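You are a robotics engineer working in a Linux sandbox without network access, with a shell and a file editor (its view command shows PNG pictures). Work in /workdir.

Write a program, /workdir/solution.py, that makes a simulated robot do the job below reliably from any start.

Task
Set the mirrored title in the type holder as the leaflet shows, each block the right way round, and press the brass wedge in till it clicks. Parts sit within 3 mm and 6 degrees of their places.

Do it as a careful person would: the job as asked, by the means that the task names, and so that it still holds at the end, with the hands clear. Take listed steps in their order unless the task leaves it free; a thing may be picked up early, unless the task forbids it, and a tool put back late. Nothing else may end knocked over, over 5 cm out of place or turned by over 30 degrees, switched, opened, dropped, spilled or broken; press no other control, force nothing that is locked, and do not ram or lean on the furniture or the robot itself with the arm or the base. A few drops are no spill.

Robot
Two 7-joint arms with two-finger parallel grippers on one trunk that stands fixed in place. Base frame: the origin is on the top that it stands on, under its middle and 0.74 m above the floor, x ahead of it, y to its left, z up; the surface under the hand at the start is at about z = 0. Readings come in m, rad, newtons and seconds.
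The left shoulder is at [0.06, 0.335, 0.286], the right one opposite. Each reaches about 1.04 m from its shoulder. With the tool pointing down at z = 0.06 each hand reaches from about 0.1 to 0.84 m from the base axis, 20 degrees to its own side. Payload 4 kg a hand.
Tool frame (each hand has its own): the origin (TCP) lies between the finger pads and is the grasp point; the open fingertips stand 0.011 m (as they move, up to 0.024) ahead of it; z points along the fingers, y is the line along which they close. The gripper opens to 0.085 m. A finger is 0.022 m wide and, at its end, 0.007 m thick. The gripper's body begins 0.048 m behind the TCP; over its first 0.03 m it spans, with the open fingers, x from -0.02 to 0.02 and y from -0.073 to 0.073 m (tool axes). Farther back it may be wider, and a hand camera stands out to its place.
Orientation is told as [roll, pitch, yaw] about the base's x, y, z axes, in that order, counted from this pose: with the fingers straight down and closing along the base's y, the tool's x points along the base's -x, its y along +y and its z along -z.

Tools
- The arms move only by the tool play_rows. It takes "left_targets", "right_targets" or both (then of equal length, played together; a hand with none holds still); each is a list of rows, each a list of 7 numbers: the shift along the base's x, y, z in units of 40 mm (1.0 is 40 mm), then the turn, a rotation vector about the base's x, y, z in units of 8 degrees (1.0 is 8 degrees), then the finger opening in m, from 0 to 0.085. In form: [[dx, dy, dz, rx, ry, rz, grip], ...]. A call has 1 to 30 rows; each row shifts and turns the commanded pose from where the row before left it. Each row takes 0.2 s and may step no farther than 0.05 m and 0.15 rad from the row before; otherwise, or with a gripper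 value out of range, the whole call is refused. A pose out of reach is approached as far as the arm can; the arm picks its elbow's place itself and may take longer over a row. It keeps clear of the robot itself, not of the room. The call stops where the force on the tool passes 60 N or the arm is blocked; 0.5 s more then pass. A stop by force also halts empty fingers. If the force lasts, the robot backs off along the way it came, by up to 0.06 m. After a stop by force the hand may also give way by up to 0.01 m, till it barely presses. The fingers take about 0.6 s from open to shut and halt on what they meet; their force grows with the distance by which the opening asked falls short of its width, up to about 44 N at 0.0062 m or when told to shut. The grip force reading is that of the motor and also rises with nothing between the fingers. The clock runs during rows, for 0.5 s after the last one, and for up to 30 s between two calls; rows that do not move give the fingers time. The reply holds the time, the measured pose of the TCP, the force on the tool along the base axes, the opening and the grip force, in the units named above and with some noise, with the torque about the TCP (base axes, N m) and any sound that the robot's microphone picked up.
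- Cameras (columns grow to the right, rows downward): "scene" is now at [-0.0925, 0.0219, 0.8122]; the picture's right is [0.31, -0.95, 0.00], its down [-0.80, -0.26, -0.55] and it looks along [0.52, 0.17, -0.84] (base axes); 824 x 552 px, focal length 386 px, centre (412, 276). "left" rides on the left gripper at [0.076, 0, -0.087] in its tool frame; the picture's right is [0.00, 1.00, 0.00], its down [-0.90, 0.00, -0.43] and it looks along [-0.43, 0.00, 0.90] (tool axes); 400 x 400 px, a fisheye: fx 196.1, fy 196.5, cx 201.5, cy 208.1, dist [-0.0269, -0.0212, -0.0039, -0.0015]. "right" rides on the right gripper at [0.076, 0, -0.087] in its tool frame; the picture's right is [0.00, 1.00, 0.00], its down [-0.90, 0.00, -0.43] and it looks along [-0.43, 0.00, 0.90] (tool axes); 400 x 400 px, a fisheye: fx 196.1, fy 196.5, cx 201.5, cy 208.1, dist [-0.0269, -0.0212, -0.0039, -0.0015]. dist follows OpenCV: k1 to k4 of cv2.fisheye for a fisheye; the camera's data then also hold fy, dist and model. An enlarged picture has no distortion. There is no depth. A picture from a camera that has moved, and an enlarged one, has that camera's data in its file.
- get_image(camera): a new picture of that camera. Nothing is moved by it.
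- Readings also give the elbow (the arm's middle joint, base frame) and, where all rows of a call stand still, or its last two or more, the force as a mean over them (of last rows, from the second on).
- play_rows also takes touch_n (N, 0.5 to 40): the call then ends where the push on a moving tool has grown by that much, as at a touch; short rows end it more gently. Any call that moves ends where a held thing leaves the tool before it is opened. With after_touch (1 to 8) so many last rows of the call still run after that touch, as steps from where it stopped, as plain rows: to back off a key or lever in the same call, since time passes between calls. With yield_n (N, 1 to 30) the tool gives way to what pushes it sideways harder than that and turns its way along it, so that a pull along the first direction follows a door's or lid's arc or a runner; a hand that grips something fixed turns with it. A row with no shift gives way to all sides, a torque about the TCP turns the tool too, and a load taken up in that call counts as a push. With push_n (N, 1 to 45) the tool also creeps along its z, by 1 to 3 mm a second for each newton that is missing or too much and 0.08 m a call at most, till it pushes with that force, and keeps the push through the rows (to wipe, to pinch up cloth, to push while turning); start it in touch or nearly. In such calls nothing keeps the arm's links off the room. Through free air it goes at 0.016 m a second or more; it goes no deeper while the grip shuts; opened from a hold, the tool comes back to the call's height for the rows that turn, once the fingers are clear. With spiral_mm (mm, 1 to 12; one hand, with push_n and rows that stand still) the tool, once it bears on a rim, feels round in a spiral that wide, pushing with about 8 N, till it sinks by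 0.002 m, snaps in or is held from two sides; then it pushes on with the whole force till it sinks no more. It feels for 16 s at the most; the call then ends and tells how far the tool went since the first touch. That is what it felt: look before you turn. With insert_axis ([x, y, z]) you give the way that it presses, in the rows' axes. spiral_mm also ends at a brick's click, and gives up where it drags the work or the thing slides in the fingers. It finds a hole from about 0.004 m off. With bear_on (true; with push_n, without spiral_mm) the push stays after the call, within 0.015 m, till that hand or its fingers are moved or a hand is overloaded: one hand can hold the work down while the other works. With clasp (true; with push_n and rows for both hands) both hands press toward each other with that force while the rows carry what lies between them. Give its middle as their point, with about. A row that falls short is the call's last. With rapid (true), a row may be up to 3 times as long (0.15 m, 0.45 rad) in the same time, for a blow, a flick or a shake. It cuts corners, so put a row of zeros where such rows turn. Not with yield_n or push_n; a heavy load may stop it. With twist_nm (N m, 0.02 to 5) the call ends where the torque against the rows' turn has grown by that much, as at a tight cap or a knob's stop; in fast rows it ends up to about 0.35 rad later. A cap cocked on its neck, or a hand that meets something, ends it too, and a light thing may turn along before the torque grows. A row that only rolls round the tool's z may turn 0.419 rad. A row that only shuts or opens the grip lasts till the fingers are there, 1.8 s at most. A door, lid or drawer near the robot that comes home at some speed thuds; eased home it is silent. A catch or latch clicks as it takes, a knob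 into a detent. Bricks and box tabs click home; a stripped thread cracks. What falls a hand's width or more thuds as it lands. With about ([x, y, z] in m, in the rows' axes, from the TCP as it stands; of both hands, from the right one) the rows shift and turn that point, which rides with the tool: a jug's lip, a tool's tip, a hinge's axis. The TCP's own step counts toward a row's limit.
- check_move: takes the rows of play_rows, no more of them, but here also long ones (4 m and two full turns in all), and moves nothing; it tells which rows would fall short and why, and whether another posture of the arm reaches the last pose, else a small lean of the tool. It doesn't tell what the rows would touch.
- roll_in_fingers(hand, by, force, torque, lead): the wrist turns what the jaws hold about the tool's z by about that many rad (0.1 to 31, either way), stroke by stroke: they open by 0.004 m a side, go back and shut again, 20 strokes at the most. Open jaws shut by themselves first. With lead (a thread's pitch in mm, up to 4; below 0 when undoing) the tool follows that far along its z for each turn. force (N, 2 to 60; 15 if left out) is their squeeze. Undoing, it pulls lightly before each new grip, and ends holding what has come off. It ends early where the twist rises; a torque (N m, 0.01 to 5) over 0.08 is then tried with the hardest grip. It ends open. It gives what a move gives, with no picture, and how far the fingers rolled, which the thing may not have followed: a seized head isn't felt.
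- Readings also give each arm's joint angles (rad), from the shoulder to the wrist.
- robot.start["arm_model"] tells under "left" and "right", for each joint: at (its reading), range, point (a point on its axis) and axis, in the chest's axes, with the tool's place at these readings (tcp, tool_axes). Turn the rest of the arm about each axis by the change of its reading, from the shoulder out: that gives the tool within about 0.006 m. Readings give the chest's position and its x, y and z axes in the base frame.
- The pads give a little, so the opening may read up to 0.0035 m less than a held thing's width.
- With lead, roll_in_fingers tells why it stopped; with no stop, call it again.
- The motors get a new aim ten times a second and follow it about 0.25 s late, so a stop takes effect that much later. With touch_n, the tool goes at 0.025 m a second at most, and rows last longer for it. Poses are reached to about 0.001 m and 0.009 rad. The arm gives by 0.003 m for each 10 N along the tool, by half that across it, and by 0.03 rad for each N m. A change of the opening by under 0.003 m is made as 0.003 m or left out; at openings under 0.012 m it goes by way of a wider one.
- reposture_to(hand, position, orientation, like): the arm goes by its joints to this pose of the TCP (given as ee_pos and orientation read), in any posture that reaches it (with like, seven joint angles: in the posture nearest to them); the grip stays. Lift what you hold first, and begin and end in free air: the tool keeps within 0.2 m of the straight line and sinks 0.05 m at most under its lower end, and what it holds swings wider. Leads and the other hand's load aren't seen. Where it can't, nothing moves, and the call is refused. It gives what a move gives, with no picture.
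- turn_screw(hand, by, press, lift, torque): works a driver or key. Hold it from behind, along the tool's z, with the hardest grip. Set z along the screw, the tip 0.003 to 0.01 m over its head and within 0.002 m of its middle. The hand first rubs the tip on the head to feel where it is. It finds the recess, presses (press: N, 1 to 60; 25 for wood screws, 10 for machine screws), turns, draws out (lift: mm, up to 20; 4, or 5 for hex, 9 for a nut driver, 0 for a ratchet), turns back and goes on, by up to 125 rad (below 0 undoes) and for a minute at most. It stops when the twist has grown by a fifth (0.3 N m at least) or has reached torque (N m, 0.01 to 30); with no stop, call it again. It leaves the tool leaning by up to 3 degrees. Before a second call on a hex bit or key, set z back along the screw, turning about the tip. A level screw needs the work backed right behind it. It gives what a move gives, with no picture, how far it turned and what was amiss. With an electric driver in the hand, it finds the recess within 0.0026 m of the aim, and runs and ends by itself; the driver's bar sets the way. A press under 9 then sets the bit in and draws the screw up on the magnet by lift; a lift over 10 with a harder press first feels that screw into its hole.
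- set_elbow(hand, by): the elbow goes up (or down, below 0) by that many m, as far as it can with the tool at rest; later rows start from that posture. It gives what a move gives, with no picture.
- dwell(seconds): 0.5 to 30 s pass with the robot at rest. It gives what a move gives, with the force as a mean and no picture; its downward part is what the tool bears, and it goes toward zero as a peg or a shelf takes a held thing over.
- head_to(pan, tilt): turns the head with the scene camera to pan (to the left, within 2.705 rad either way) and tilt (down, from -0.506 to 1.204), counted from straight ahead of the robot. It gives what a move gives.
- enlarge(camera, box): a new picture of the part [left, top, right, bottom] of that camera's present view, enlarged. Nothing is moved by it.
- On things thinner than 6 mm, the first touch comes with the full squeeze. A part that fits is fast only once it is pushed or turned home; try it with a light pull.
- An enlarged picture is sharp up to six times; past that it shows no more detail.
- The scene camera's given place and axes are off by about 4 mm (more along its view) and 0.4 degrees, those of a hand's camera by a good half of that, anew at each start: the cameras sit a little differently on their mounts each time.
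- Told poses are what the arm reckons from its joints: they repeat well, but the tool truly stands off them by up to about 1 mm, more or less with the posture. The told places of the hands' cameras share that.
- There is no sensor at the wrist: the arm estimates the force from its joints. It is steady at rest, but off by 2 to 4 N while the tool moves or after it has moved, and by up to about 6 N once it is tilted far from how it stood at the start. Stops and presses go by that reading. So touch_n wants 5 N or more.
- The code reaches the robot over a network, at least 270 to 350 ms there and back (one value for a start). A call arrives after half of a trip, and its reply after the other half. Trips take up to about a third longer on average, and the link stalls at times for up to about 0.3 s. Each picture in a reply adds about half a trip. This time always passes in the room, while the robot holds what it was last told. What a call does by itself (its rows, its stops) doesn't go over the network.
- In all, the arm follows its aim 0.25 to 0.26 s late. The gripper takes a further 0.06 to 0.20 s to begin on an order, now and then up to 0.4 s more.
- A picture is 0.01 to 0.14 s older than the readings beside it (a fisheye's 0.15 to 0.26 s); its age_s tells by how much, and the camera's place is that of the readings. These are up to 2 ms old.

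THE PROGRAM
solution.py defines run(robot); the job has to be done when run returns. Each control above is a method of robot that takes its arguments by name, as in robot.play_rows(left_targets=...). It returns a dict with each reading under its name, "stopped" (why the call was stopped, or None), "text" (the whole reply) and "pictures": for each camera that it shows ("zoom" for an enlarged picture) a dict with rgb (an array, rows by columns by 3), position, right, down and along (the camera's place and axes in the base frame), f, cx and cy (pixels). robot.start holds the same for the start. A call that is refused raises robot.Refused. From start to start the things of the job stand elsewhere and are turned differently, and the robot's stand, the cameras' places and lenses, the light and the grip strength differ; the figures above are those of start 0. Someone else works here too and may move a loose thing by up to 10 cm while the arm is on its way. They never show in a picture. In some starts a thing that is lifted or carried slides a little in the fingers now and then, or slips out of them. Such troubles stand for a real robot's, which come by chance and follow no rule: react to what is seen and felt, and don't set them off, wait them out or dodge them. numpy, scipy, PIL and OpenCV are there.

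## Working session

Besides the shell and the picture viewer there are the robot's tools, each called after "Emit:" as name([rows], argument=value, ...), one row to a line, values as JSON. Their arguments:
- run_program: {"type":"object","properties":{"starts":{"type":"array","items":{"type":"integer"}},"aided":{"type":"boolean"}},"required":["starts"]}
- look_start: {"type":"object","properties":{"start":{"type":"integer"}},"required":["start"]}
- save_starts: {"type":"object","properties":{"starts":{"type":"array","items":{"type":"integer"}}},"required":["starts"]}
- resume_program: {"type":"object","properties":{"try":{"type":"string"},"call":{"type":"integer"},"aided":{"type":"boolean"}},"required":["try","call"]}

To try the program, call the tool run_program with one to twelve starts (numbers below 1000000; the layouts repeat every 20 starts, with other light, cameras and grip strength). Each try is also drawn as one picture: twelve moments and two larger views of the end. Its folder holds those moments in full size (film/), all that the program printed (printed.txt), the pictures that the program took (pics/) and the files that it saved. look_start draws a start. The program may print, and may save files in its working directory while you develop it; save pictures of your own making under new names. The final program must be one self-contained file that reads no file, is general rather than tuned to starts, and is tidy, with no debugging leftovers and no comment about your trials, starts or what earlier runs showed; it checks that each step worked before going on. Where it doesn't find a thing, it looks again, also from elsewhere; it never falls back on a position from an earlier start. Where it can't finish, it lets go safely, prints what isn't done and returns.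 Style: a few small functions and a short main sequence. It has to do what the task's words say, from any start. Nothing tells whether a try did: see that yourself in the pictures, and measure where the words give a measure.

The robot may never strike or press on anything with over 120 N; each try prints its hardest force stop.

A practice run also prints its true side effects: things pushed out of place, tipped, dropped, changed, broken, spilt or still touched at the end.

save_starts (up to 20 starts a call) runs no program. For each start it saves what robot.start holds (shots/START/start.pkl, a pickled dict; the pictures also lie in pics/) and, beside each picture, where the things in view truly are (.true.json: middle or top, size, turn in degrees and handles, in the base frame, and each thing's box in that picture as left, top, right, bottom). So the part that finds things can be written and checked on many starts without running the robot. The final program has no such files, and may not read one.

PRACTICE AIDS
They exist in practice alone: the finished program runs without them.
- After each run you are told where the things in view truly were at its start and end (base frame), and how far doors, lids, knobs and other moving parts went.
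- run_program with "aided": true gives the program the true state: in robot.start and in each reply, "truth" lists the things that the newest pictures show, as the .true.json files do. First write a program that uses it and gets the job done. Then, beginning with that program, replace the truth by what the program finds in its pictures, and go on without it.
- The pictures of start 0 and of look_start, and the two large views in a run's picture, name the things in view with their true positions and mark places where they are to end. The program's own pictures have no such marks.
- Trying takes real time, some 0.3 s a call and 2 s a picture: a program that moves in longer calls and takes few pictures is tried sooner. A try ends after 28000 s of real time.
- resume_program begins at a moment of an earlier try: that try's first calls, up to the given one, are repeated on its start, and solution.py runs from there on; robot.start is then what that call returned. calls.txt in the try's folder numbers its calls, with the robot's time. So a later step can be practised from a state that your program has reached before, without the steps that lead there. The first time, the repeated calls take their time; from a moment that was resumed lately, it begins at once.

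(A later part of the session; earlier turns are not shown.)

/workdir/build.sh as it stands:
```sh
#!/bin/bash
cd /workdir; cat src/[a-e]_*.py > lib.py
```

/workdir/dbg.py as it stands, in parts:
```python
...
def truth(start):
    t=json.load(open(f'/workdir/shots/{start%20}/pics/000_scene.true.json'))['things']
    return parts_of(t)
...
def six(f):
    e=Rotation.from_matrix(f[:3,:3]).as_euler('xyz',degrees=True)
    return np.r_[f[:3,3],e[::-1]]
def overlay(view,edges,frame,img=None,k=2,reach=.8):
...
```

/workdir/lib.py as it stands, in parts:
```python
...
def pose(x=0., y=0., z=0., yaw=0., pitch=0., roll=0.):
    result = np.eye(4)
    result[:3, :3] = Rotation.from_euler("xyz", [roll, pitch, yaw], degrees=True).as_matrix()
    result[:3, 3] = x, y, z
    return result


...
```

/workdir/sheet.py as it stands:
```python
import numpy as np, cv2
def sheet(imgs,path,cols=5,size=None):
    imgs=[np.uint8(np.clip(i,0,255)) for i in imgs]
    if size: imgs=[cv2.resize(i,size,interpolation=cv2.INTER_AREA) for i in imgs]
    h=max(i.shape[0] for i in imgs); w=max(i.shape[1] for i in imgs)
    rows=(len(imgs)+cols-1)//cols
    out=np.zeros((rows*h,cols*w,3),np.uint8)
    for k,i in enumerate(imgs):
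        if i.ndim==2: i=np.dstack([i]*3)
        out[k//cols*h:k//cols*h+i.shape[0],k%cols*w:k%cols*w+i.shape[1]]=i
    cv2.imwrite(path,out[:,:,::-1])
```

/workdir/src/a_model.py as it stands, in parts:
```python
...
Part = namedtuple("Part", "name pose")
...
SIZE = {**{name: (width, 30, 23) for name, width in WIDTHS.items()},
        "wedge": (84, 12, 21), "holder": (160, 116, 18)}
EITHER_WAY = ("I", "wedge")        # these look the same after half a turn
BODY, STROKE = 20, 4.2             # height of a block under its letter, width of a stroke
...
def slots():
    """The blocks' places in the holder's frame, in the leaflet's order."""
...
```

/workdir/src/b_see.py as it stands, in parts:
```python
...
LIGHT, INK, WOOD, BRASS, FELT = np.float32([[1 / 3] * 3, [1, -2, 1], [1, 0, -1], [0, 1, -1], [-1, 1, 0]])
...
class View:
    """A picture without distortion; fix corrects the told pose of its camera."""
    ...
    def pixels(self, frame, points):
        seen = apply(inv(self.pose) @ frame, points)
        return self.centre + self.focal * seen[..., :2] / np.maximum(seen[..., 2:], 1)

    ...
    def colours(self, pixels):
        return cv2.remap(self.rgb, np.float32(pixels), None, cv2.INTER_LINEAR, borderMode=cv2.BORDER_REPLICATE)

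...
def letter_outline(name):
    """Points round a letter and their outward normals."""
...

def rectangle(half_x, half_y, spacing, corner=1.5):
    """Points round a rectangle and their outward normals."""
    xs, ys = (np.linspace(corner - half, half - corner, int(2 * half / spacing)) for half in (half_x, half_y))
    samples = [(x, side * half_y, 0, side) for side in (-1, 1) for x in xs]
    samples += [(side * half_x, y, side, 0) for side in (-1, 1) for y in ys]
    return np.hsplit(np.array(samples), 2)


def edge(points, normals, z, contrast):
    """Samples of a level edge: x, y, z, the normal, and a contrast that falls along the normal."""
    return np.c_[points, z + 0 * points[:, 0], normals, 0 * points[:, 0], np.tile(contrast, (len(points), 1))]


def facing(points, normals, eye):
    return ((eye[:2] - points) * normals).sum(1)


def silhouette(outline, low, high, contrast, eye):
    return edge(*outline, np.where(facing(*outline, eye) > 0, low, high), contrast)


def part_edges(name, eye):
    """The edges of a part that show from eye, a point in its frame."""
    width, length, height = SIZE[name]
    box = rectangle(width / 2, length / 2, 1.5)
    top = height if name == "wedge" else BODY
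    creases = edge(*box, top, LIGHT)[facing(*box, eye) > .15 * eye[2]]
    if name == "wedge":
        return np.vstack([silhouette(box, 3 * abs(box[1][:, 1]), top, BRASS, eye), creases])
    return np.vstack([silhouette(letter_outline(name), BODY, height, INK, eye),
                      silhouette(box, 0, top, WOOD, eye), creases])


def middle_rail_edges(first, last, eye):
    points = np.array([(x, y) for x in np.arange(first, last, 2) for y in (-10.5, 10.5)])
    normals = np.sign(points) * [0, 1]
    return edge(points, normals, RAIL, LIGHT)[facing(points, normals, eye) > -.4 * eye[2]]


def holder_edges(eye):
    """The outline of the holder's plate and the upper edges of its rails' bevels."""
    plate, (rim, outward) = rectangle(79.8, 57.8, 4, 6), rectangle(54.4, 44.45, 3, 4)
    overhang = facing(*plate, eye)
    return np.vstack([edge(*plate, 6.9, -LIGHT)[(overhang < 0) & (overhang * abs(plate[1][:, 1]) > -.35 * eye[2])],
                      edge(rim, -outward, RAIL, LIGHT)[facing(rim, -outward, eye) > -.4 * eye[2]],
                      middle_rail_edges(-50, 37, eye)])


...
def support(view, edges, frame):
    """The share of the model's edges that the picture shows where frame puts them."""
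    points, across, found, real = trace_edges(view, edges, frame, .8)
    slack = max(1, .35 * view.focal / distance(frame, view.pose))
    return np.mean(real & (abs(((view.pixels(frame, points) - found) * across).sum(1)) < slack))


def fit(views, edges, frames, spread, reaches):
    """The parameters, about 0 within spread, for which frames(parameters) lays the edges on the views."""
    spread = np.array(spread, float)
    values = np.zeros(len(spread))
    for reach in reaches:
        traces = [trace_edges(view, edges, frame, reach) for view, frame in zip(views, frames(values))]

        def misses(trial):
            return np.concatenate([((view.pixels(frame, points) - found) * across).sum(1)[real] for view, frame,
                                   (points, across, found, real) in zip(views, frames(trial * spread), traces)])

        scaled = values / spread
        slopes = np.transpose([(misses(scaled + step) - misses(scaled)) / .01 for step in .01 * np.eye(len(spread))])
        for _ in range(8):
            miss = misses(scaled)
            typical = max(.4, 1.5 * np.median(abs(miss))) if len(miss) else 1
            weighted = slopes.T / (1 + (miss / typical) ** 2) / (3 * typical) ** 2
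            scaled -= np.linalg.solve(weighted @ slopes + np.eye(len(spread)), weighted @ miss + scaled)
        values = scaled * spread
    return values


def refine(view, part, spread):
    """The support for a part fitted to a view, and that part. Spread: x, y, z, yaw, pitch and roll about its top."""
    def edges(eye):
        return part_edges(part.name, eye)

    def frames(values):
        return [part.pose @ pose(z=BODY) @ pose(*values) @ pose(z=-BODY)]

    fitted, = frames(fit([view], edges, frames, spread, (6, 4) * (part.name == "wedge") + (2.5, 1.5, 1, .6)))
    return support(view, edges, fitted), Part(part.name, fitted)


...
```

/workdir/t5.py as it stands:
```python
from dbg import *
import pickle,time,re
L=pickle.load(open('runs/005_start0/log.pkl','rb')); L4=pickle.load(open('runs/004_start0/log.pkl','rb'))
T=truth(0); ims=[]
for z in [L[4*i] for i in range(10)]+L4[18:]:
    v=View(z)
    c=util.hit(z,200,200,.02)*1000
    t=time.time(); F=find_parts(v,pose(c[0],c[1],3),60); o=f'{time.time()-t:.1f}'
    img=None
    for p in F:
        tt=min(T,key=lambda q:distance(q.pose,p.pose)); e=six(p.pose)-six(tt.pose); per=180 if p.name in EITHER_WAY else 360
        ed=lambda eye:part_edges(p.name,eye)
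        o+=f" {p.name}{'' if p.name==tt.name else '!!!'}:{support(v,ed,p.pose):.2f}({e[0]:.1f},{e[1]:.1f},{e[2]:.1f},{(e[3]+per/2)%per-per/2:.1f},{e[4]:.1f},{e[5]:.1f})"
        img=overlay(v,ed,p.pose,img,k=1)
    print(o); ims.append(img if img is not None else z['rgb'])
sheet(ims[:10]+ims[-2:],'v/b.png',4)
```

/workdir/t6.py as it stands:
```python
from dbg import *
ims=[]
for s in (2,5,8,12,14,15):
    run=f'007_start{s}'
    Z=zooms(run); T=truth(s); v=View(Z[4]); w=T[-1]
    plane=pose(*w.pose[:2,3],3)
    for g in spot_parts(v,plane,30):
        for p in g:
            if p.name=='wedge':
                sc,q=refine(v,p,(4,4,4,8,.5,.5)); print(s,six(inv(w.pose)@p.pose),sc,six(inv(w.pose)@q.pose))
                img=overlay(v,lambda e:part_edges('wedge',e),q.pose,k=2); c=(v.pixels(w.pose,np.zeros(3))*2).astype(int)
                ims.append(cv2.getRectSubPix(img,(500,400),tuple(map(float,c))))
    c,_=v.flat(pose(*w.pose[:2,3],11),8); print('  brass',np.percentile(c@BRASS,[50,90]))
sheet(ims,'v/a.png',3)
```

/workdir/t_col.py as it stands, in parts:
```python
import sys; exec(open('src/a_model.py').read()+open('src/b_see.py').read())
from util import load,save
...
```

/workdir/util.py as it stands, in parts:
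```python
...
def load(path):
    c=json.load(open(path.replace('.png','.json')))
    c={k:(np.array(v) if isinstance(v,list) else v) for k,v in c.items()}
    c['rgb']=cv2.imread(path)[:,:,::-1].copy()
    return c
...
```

View /workdir/v/a.png

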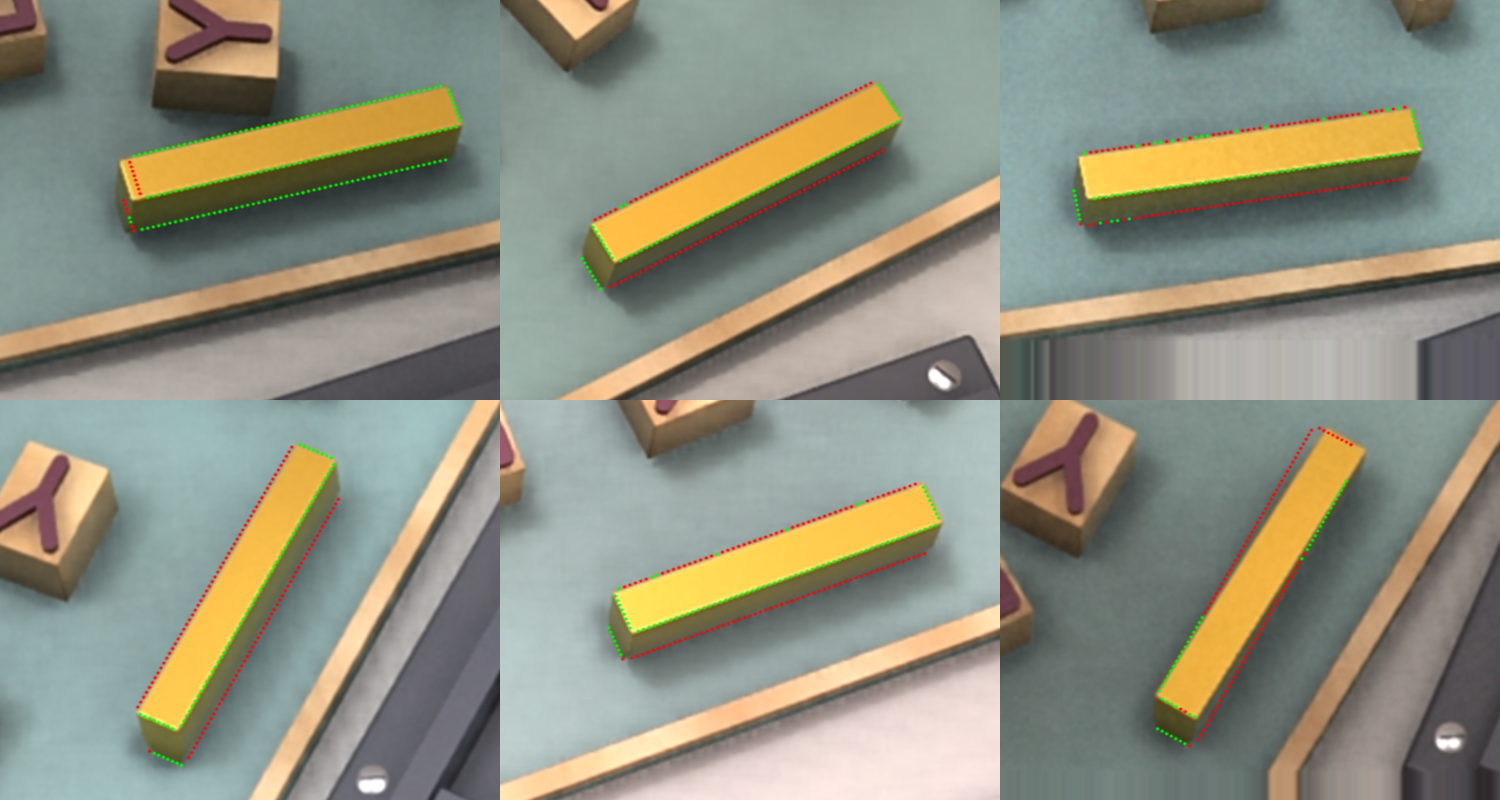

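```bash
cd /workdir; cat > t7.py <<'EOF'
from dbg import *
import pickle
L=pickle.load(open('runs/005_start0/log.pkl','rb')); L4=pickle.load(open('runs/004_start0/log.pkl','rb'))
views=[View(z) for i,z in enumerate(L4[:18]) if i!=14]
h0=pose(200.8,-24.3,0,-135.1)
def frames(x): return [w.pose@inv(pose(*x[6:]))@inv(w.pose)@h0@pose(*x[:6]) for w in views]
x=fit(views,holder_edges,frames,(8,8,.3,2,.1,.1,3,3,3,.4,.4,.4),(6,4,2,1,.8))
print(six(h0@pose(*x[:6])),x[6:],np.round([support(w,holder_edges,f) for w,f in zip(views,frames(x))],2))
fix=pose(*x[6:]); H=h0@pose(*x[:6]); pickle.dump((fix,H),open('v/fix0.pkl','wb'))
w=truth(0)[-1]; ims=[]
for z,P in ((L4[-2],w.pose),(L4[-1],w.pose),(L[36],w.pose),(L[40],H@pose(46.1,0,8,90))):
    v=View(z,fix)
    X,Y=np.meshgrid(np.arange(-50,50.01,.1),np.arange(15,-15.01,-.1))
    img=v.colours(v.pixels(P,np.dstack([X,Y,21+0*X]))); 
    for xx in (-42,42): img[:,int((xx+50)*10)]=(255,0,0)
    for yy in (-6,6): img[int((15-yy)*10)]=(255,0,0)
    ims.append(img)
sheet(ims,'v/a.png',1)
EOF
python t7.py; grep -A8 "===== 9" runs/005_start0/printed.txt | cut -c1-220
```

```text
[ 200.8   -24.31   -0.02 -135.09    0.     -0.04] [-0.12  0.82 -2.53 -0.22 -0.03  0.16] [1.   0.52 0.98 0.78 1.   0.56 1.   0.52 1.   0.55 1.   0.51 1.   0.76 0.67 1.   0.57]
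===== 9 {'name': 'locking wedge', 'centre': [0.282, 0.089, 0.017], 'size': [0.012, 0.084, 0.021], 'yaw': -122.0, 'tilt': 0, 'foot_top_z': [0.006, 0.027]}
left t 314.8 p [0.2818 0.0882 0.0752] o [ 4.000e-03 -2.000e-03  2.579e+00] q [ 0.808  0.454 -0.016  2.211  0.005  0.476 -0.265] F [-0.6 -1.5 -0.4] op 0.024 0.0 None [] 0.9
   err [-0.2 -0.8  0.2] [-0.13  0.22 -0.23]
left t 317.3 p [0.2812 0.0895 0.0424] o [-0.009 -0.004  2.58 ] q [ 8.310e-01  5.430e-01  2.000e-03  2.238e+00  1.900e-02  3.670e-01
 -2.860e-01] F [-0.4  1.2  1.3] op 0.024 0.0 None [] 0.5
   err [-0.8  0.5 -0.1] [ 0.56 -0.08 -0.18]
left t 319.1 p [0.2826 0.0887 0.0425] o [0.007 0.004 2.588] q [ 0.803  0.541 -0.017  2.243  0.007  0.351 -0.271] F [ 1.3  0.6 -0.4] op 0.0116 28.8 None [] 0.5
   err [ 0.6 -0.3  0. ] [-0.46  0.02  0.28]
left t 320.7 p [0.2812 0.0889 0.0806] o [-5.000e-03  2.000e-03  2.579e+00] q [ 0.826  0.438 -0.007  2.21   0.017  0.494 -0.284] F [ 0.6  0.7 -1.8] op 0.0116 29.7 None [] 0.5
```

View /workdir/v/a.png

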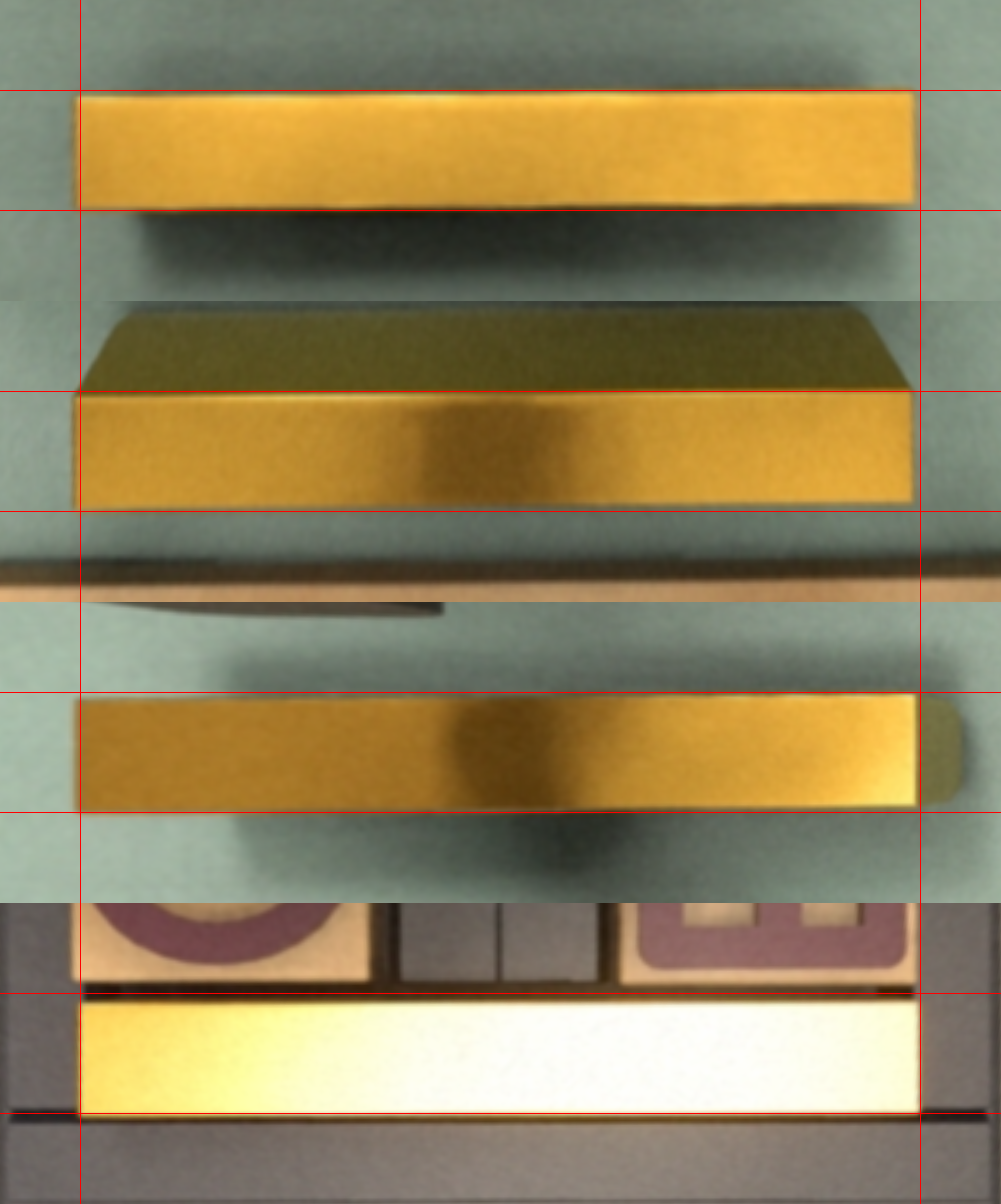

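```bash
cd /workdir; python - <<'EOF'
s=open('src/b_see.py').read()
i=s.index('def rectangle'); j=s.index('def edge(')
s=s[:i]+'''def rectangle(half_x, half_y, count=18, corner=1.5):
    """Points round a rectangle, count to a side, and their outward normals."""
    xs, ys = (np.linspace(corner - half, half - corner, count) for half in (half_x, half_y))
    samples = [(x, side * half_y, 0, side) for side in (-1, 1) for x in xs]
    samples += [(side * half_x, y, side, 0) for side in (-1, 1) for y in ys]
    return np.hsplit(np.array(samples), 2)


'''+s[j:]
i=s.index('def part_edges'); j=s.index('def middle_rail_edges')
s=s[:i]+'''def part_edges(name, eye):
    """The edges of a part that show from eye, a point in its frame."""
    width, length, height = SIZE[name]
    box = rectangle(width / 2, length / 2)
    creased = facing(*box, eye) > .15 * eye[2]
    if name == "wedge":
        return np.vstack([edge(*box, height, BRASS + LIGHT / 2)[~creased], edge(*box, height, LIGHT)[creased]])
    return np.vstack([silhouette(letter_outline(name), BODY, height, INK, eye),
                      silhouette(box, 0, BODY, WOOD, eye), edge(*box, BODY, LIGHT)[creased]])


'''+s[j:]
s=s.replace("rectangle(79.8, 57.8, 4, 6), rectangle(54.4, 44.45, 3, 4)","rectangle(79.8, 57.8, 30, 6), rectangle(54.4, 44.45, 30, 4)")
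s=s.replace("(6, 4) * (part.name == \"wedge\")","(12, 8, 4) * (part.name == \"wedge\")")
s=s.replace("typical = max(.4, 1.5 * np.median(abs(miss))) if len(miss) else 1","typical = max(.4, reach / 2, 1.5 * np.median(abs(miss))) if len(miss) else 1")
open('src/b_see.py','w').write(s)
s=open('src/a_model.py').read()
s=s.replace('"wedge": (84, 12, 21)','"wedge": (84, 11.3, 21)')
open('src/a_model.py','w').write(s)
EOF
./build.sh; python t6.py; sed -i 's/v=View(z)$/v=View(z,fix)/; s/^T=truth(0); ims=\[\]/T=truth(0); ims=[]; fix,H=pickle.load(open("v\/fix0.pkl","rb"))/' t5.py; python t5.py | awk 'NR<=10||NR>=29'
cat > t8.py <<'EOF'
from dbg import *
import pickle
L=pickle.load(open('runs/005_start0/log.pkl','rb')); fix,H=pickle.load(open("v/fix0.pkl","rb"))
S=list(slots())+[Part('wedge',pose(46.1,0,8,90))]; ims=[]
for i,s in enumerate(S):
    z=L[4*i+1]; v=View(z,fix)
    hand=np.eye(4); hand[:3,:3]=z['tR']@np.diag([-1,1,-1]); hand[:3,3]=z['tp']*1000; hand=hand@pose(z=-24)
    grip=pose(max(0,12-SIZE[s.name][0]/2),0,12.5,180)
    sc,p=refine(v,Part(s.name,hand@inv(grip)),(3,.3,3,.3,5,.3))
    o=f'{s.name} {sc:.2f} {six(inv(p.pose)@hand@pose(yaw=180))}'
    ims.append(overlay(v,lambda e:part_edges(s.name,e),p.pose,k=1))
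    v=View(L[4*i+3],fix); sc,p=refine(v,Part(s.name,H@s.pose),(2,1,2,2,2,2))
    print(o,f' after {sc:.2f}',six(inv(H@s.pose)@p.pose))
v=View(L[40],fix); img=None
for s in S:
    sc,p=refine(v,Part(s.name,H@s.pose),(2,1,2,2,2,2)); print(s.name,f'{sc:.2f}',six(inv(H@s.pose)@p.pose)); img=overlay(v,lambda e:part_edges(s.name,e),p.pose,img,k=1)
sheet(ims+[img],'v/b.png',4)
EOF
python t8.py
```

```text
2 [ 12.3    7.93  -3.   180.     0.     0.  ] 0.75 [  11.3     5.03   -3.8  -179.81   -0.     -0.1 ]
  brass [0.59 0.89]
5 [  -0.12    4.28   -3.   -178.      0.      0.  ] 1.0 [ -2.72   2.42  -4.39 179.65   0.     0.  ]
  brass [0.73 0.93]
8 [   0.8     8.37   -3.   -179.      0.      0.  ] 1.0 [  -1.12    5.4    -2.91 -179.56    0.05   -0.03]
  brass [0.37 0.85]
12 [-1.92  1.62 -3.   -1.    0.    0.  ] 1.0 [-4.13 -0.4  -5.01 -0.19  0.05  0.01]
  brass [0.84 0.87]
14 [  8.91   4.85  -3.   179.     0.     0.  ] 1.0 [   5.67    1.49   -1.2  -179.68    0.23   -0.01]
  brass [0.67 0.86]
15 [   3.36    0.26   -3.   -178.      0.      0.  ] 1.0 [   0.37   -1.29   -0.08 -179.68    0.33   -0.01]
  brass [0.88 0.91]
1.1 Y:0.99(-0.4,-0.1,0.2,0.5,0.0,-0.0)
0.2 B:0.96(-0.8,0.0,0.1,0.3,-0.1,-0.1)
0.2 A:0.95(-0.3,0.1,0.1,0.4,-0.2,-0.1)
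0.2 B:0.96(-0.7,0.4,0.2,0.2,-0.1,-0.0)
0.2 heart:0.94(-0.7,1.0,-0.1,0.3,-0.2,-0.1)
0.2 L:0.99(-0.7,0.2,0.2,0.1,-0.1,0.0)
0.2 R:0.97(-0.1,1.0,-0.1,0.1,-0.2,-0.1)
0.2 I:1.00(-0.7,0.9,0.3,0.2,0.2,0.0)
0.2 G:0.94(-1.0,-0.4,0.3,-0.0,-0.1,0.2)
0.1 wedge:0.99(-0.5,0.2,-0.1,0.5,-0.1,0.0)
0.2 Y:0.85(-0.1,0.0,-0.0,0.4,0.4,-0.0) wedge:1.00(-0.4,0.3,-0.4,0.3,-0.0,0.0)
0.3 wedge:1.00(-0.6,0.5,-0.2,0.5,0.0,0.0)
Y 0.73 [ 0.73  0.43 12.84 -0.01 -1.05 -0.02]  after 0.83 [ 0.28 -0.56  0.96  0.23 -0.47  0.1 ]
B 0.66 [-0.25  0.77 12.13  0.04  0.19 -0.03]  after 0.61 [ 0.81 -0.71  0.69  0.09  0.56 -0.64]
A 0.57 [ 0.48  0.42 12.63 -0.07  0.88 -0.02]  after 0.72 [-0.06 -1.25  0.63  0.51  0.07 -1.09]
B 0.55 [ 0.31  0.57 12.83 -0.02  0.1  -0.05]  after 0.76 [ 0.85 -1.13  1.36  0.64  0.08 -0.91]
heart 0.61 [ 3.67  0.48 12.6   0.1   1.    0.08]  after 0.80 [ 0.21 -0.43  0.62 -0.01 -0.14  0.4 ]
L 0.59 [ 2.34  0.24 11.64 -0.06  0.15 -0.04]  after 0.79 [ 0.11 -1.13  1.23  0.03  0.24 -0.49]
R 0.63 [ 1.52  0.65 12.81 -0.12  0.57 -0.11]  after 0.67 [ 1.06 -0.22  0.62  1.54  0.42  0.14]
I 0.57 [ 5.88  0.4  11.98  0.04  1.56  0.05]  after 0.71 [ 0.91 -0.71  1.58 -0.02 -0.13 -0.17]
G 0.68 [-0.09  0.67 12.01 -0.02  0.41 -0.04]  after 0.82 [ 0.17 -0.77  1.64 -0.28  0.31  0.12]
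wedge 0.83 [-0.56 -0.13 12.43  0.07 -0.06 -0.01]  after 0.75 [-0.09 -0.34  0.71  0.4   0.6  -0.04]
Y 0.85 [-0.66 -1.16  0.16  0.77 -0.38 -2.4 ]
B 0.83 [-0.69 -1.11  0.67  0.33  0.49 -1.55]
A 0.91 [-2.04 -1.24  1.17  0.41  4.99 -1.16]
B 0.82 [-0.3  -1.2   1.27  0.34  0.7  -1.34]
heart 0.67 [-0.45 -0.75 -0.11 -0.14 -1.37  0.07]
L 0.61 [-0.62  0.89  1.6  -0.77  1.07  2.26]
R 0.78 [-0.55  0.86  0.93 -0.35  0.52  2.35]
I 0.80 [-0.69  0.99  2.07 -0.25  1.14  3.18]
G 0.78 [-0.71 -0.92  0.32 -0.04  0.73 -0.62]
wedge 0.72 [-0.17 -0.19  0.15  0.3   0.24 -0.03]
```

View /workdir/v/b.png

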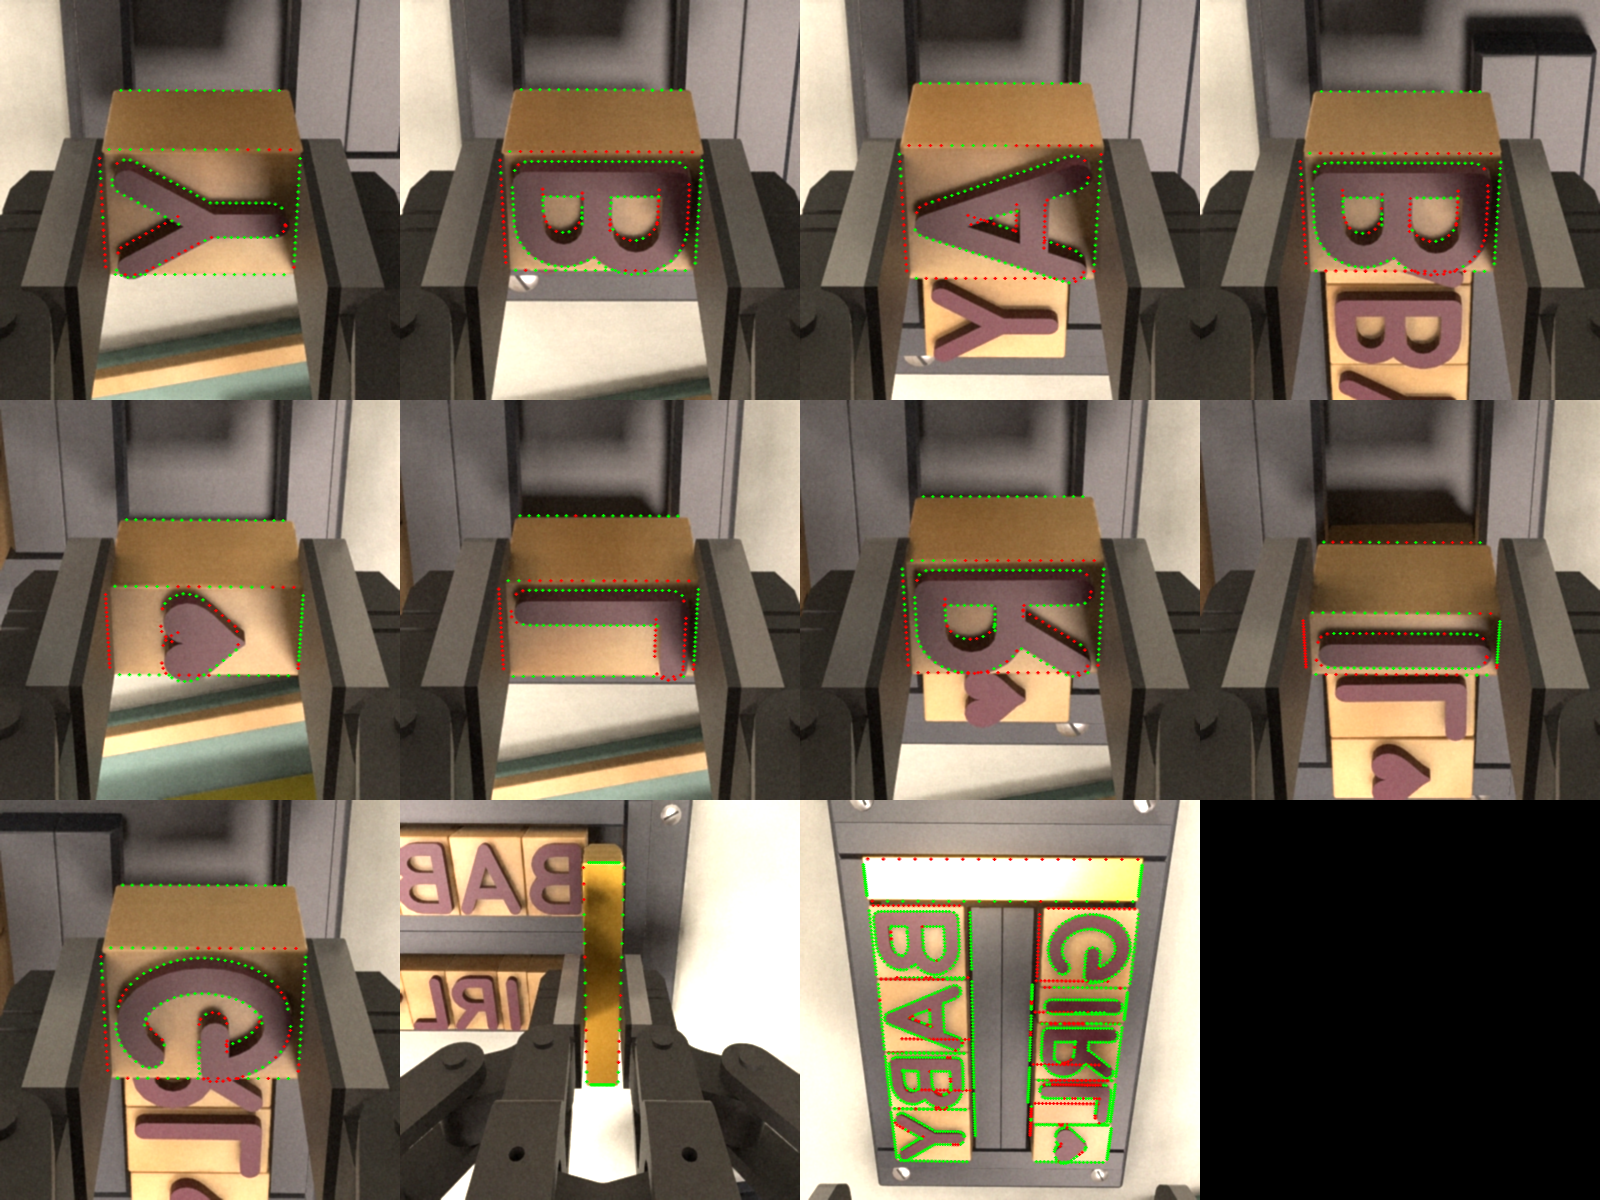

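```bash
cd /workdir; python - <<'EOF'
s=open('src/b_see.py').read()
i=s.index('def part_edges'); j=s.index('def middle_rail_edges')
s=s[:i]+'''def part_edges(name, eye):
    """The edges of a part that show from eye, a point in its frame."""
    width, length, height = SIZE[name]
    box = rectangle(width / 2, length / 2)
    creased = facing(*box, eye) > .15 * eye[2]
    if name == "wedge":
        return np.vstack([edge(*box, height, BRASS + LIGHT / 2)[~creased], edge(*box, height, LIGHT)[creased]])
    return np.vstack([letter_edges(name, eye), silhouette(box, 0, BODY, WOOD, eye), edge(*box, BODY, LIGHT)[creased]])


def letter_edges(name, eye):
    return silhouette(letter_outline(name), BODY, SIZE[name][2], INK, eye)


'''+s[j:]
s=s.replace('''def refine(view, part, spread):''','''def refine(view, part, spread, model=part_edges):''').replace("        return part_edges(part.name, eye)","        return model(part.name, eye)")
open('src/b_see.py','w').write(s)
EOF
./build.sh; sed -i 's/(3,.3,3,.3,5,.3)/(3,1,3,.5,5,.5)/; s/(2,1,2,2,2,2))/(2,1,2,2,1,1),part_edges if s.name=="wedge" else letter_edges)/' t8.py; python t8.py
```

```text
Y 0.80 [ 0.86  0.56 12.99 -0.04 -0.79 -0.11]  after 0.95 [-0.73 -0.49 -0.65  0.09  0.02 -0.  ]
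B 0.67 [-0.51  0.92 11.72 -0.01  0.11 -0.01]  after 0.92 [ 0.61 -0.35 -0.25  0.04 -0.06  0.14]
A 0.58 [ 0.51  0.44 12.68 -0.1   0.9  -0.04]  after 0.82 [-0.57 -0.7  -0.3  -0.15  0.22  0.06]
B 0.57 [-0.24  0.83 11.9   0.04 -0.2  -0.07]  after 0.86 [ 0.22 -0.75  0.04  0.28 -0.01 -0.07]
heart 0.66 [ 3.85  0.56 12.88  0.1   1.01  0.09]  after 0.97 [-0.51 -0.54 -0.46  0.05 -0.05  0.01]
L 0.59 [ 2.41  0.28 11.75 -0.06  0.19 -0.06]  after 0.99 [-0.73 -0.97 -0.47 -0.14  0.12 -0.08]
R 0.66 [ 1.44  0.72 12.66 -0.19  0.52 -0.23]  after 0.89 [ 0.45 -0.12 -0.93  1.5   0.08  0.11]
I 0.62 [ 7.13  0.71 13.61  0.03  2.3   0.08]  after 1.00 [-0.36 -0.52 -0.66  0.12  0.07  0.05]
G 0.65 [-0.36  0.89 11.58  0.02  0.32  0.  ]  after 0.90 [-0.48 -0.81  0.09 -0.38  0.14  0.02]
wedge 0.85 [-0.48 -0.16 12.55  0.13 -0.15 -0.02]  after 0.75 [ 0.16 -0.34  1.06  0.35  0.27  0.  ]
Y 0.99 [-1.17 -0.26 -0.79  0.06  0.03 -0.05]
B 0.95 [-0.75 -0.26 -0.61  0.06 -0.12  0.23]
A 0.97 [-0.42 -0.58  0.02 -0.04  0.12  0.05]
B 0.99 [ 0.   -0.49  0.29  0.36 -0.06  0.21]
heart 0.89 [-0.57 -0.65  0.14  0.12 -0.06  0.04]
L 0.73 [-0.48 -0.32 -0.01  0.2   0.06 -0.06]
R 0.94 [-0.82 -0.23 -0.66  0.02  0.25  0.01]
I 1.00 [-0.69 -0.56 -0.22  0.04  0.17  0.03]
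G 0.98 [-0.42 -0.9   0.17  0.43  0.02 -0.44]
wedge 0.71 [-0.14 -0.17  0.16  0.33  0.06 -0.02]
```

```bash
cd /workdir; cat > t9.py <<'EOF'
from dbg import *
import pickle
L=pickle.load(open('runs/005_start0/log.pkl','rb')); fix,H=pickle.load(open("v/fix0.pkl","rb"))
S=list(slots())+[Part('wedge',pose(46.1,0,8,90))]; ims=[]
def held_edges(name,eye):
    e=part_edges(name,eye); return e[abs(e[:,1])<14.9]
for i,s in enumerate(S[:-1]):
    z=L[4*i+1]; v=View(z,fix)
    hand=np.eye(4); hand[:3,:3]=z['tR']@np.diag([-1,1,-1]); hand[:3,3]=z['tp']*1000; hand=hand@pose(z=-24)
    grip=pose(max(0,12-SIZE[s.name][0]/2),0,12.5,180); o=s.name
    for m in (letter_edges,held_edges):
        sc,p=refine(v,Part(s.name,hand@inv(grip)),(3,1,3,.5,5,.5),m)
        o+=f' {sc:.2f} {six(inv(p.pose)@hand@pose(yaw=180))}'
    ims.append(overlay(v,lambda e:m(s.name,e),p.pose,k=2)[100:700,100:700]); print(o)
sheet([ims[i] for i in (1,2,4,5,7,8)],'v/b.png',3)
EOF
python t9.py
```

```text
Y 0.88 [ 0.45  0.8  12.32 -0.13 -0.47 -0.08] 0.83 [ 0.78  0.77 12.82 -0.19 -0.59 -0.13]
B 0.86 [-1.05  0.97 11.21 -0.04  0.92  0.01] 0.79 [-0.58  0.95 11.62 -0.1   0.15  0.03]
A 0.81 [-0.24  0.85 11.38 -0.13 -0.31 -0.1 ] 0.68 [-0.22  0.83 11.44 -0.09 -0.19 -0.08]
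B 0.81 [-0.96  0.87 11.24  0.02  1.07 -0.05] 0.68 [-0.35  0.87 11.7   0.02 -0.26 -0.04]
heart 0.65 [ 3.78  0.82 12.8  -0.03 -0.09 -0.02] 0.74 [ 3.7   0.89 12.67  0.1   0.81  0.13]
L 0.92 [ 2.57  0.85 11.77 -0.05 -0.53 -0.02] 0.84 [ 2.4   0.85 11.73 -0.07  0.16 -0.03]
R 0.84 [ 1.07  0.88 11.94 -0.26  0.02 -0.18] 0.75 [ 0.86  0.9  11.7  -0.21  0.1  -0.16]
I 0.89 [ 5.95  0.97 12.13  0.05  0.88  0.03] 0.70 [ 6.29  0.96 12.51  0.09  1.67  0.07]
G 0.76 [-0.19  0.93 11.64  0.08 -0.22  0.1 ] 0.75 [-0.46  0.94 11.44  0.12  0.27  0.09]
```

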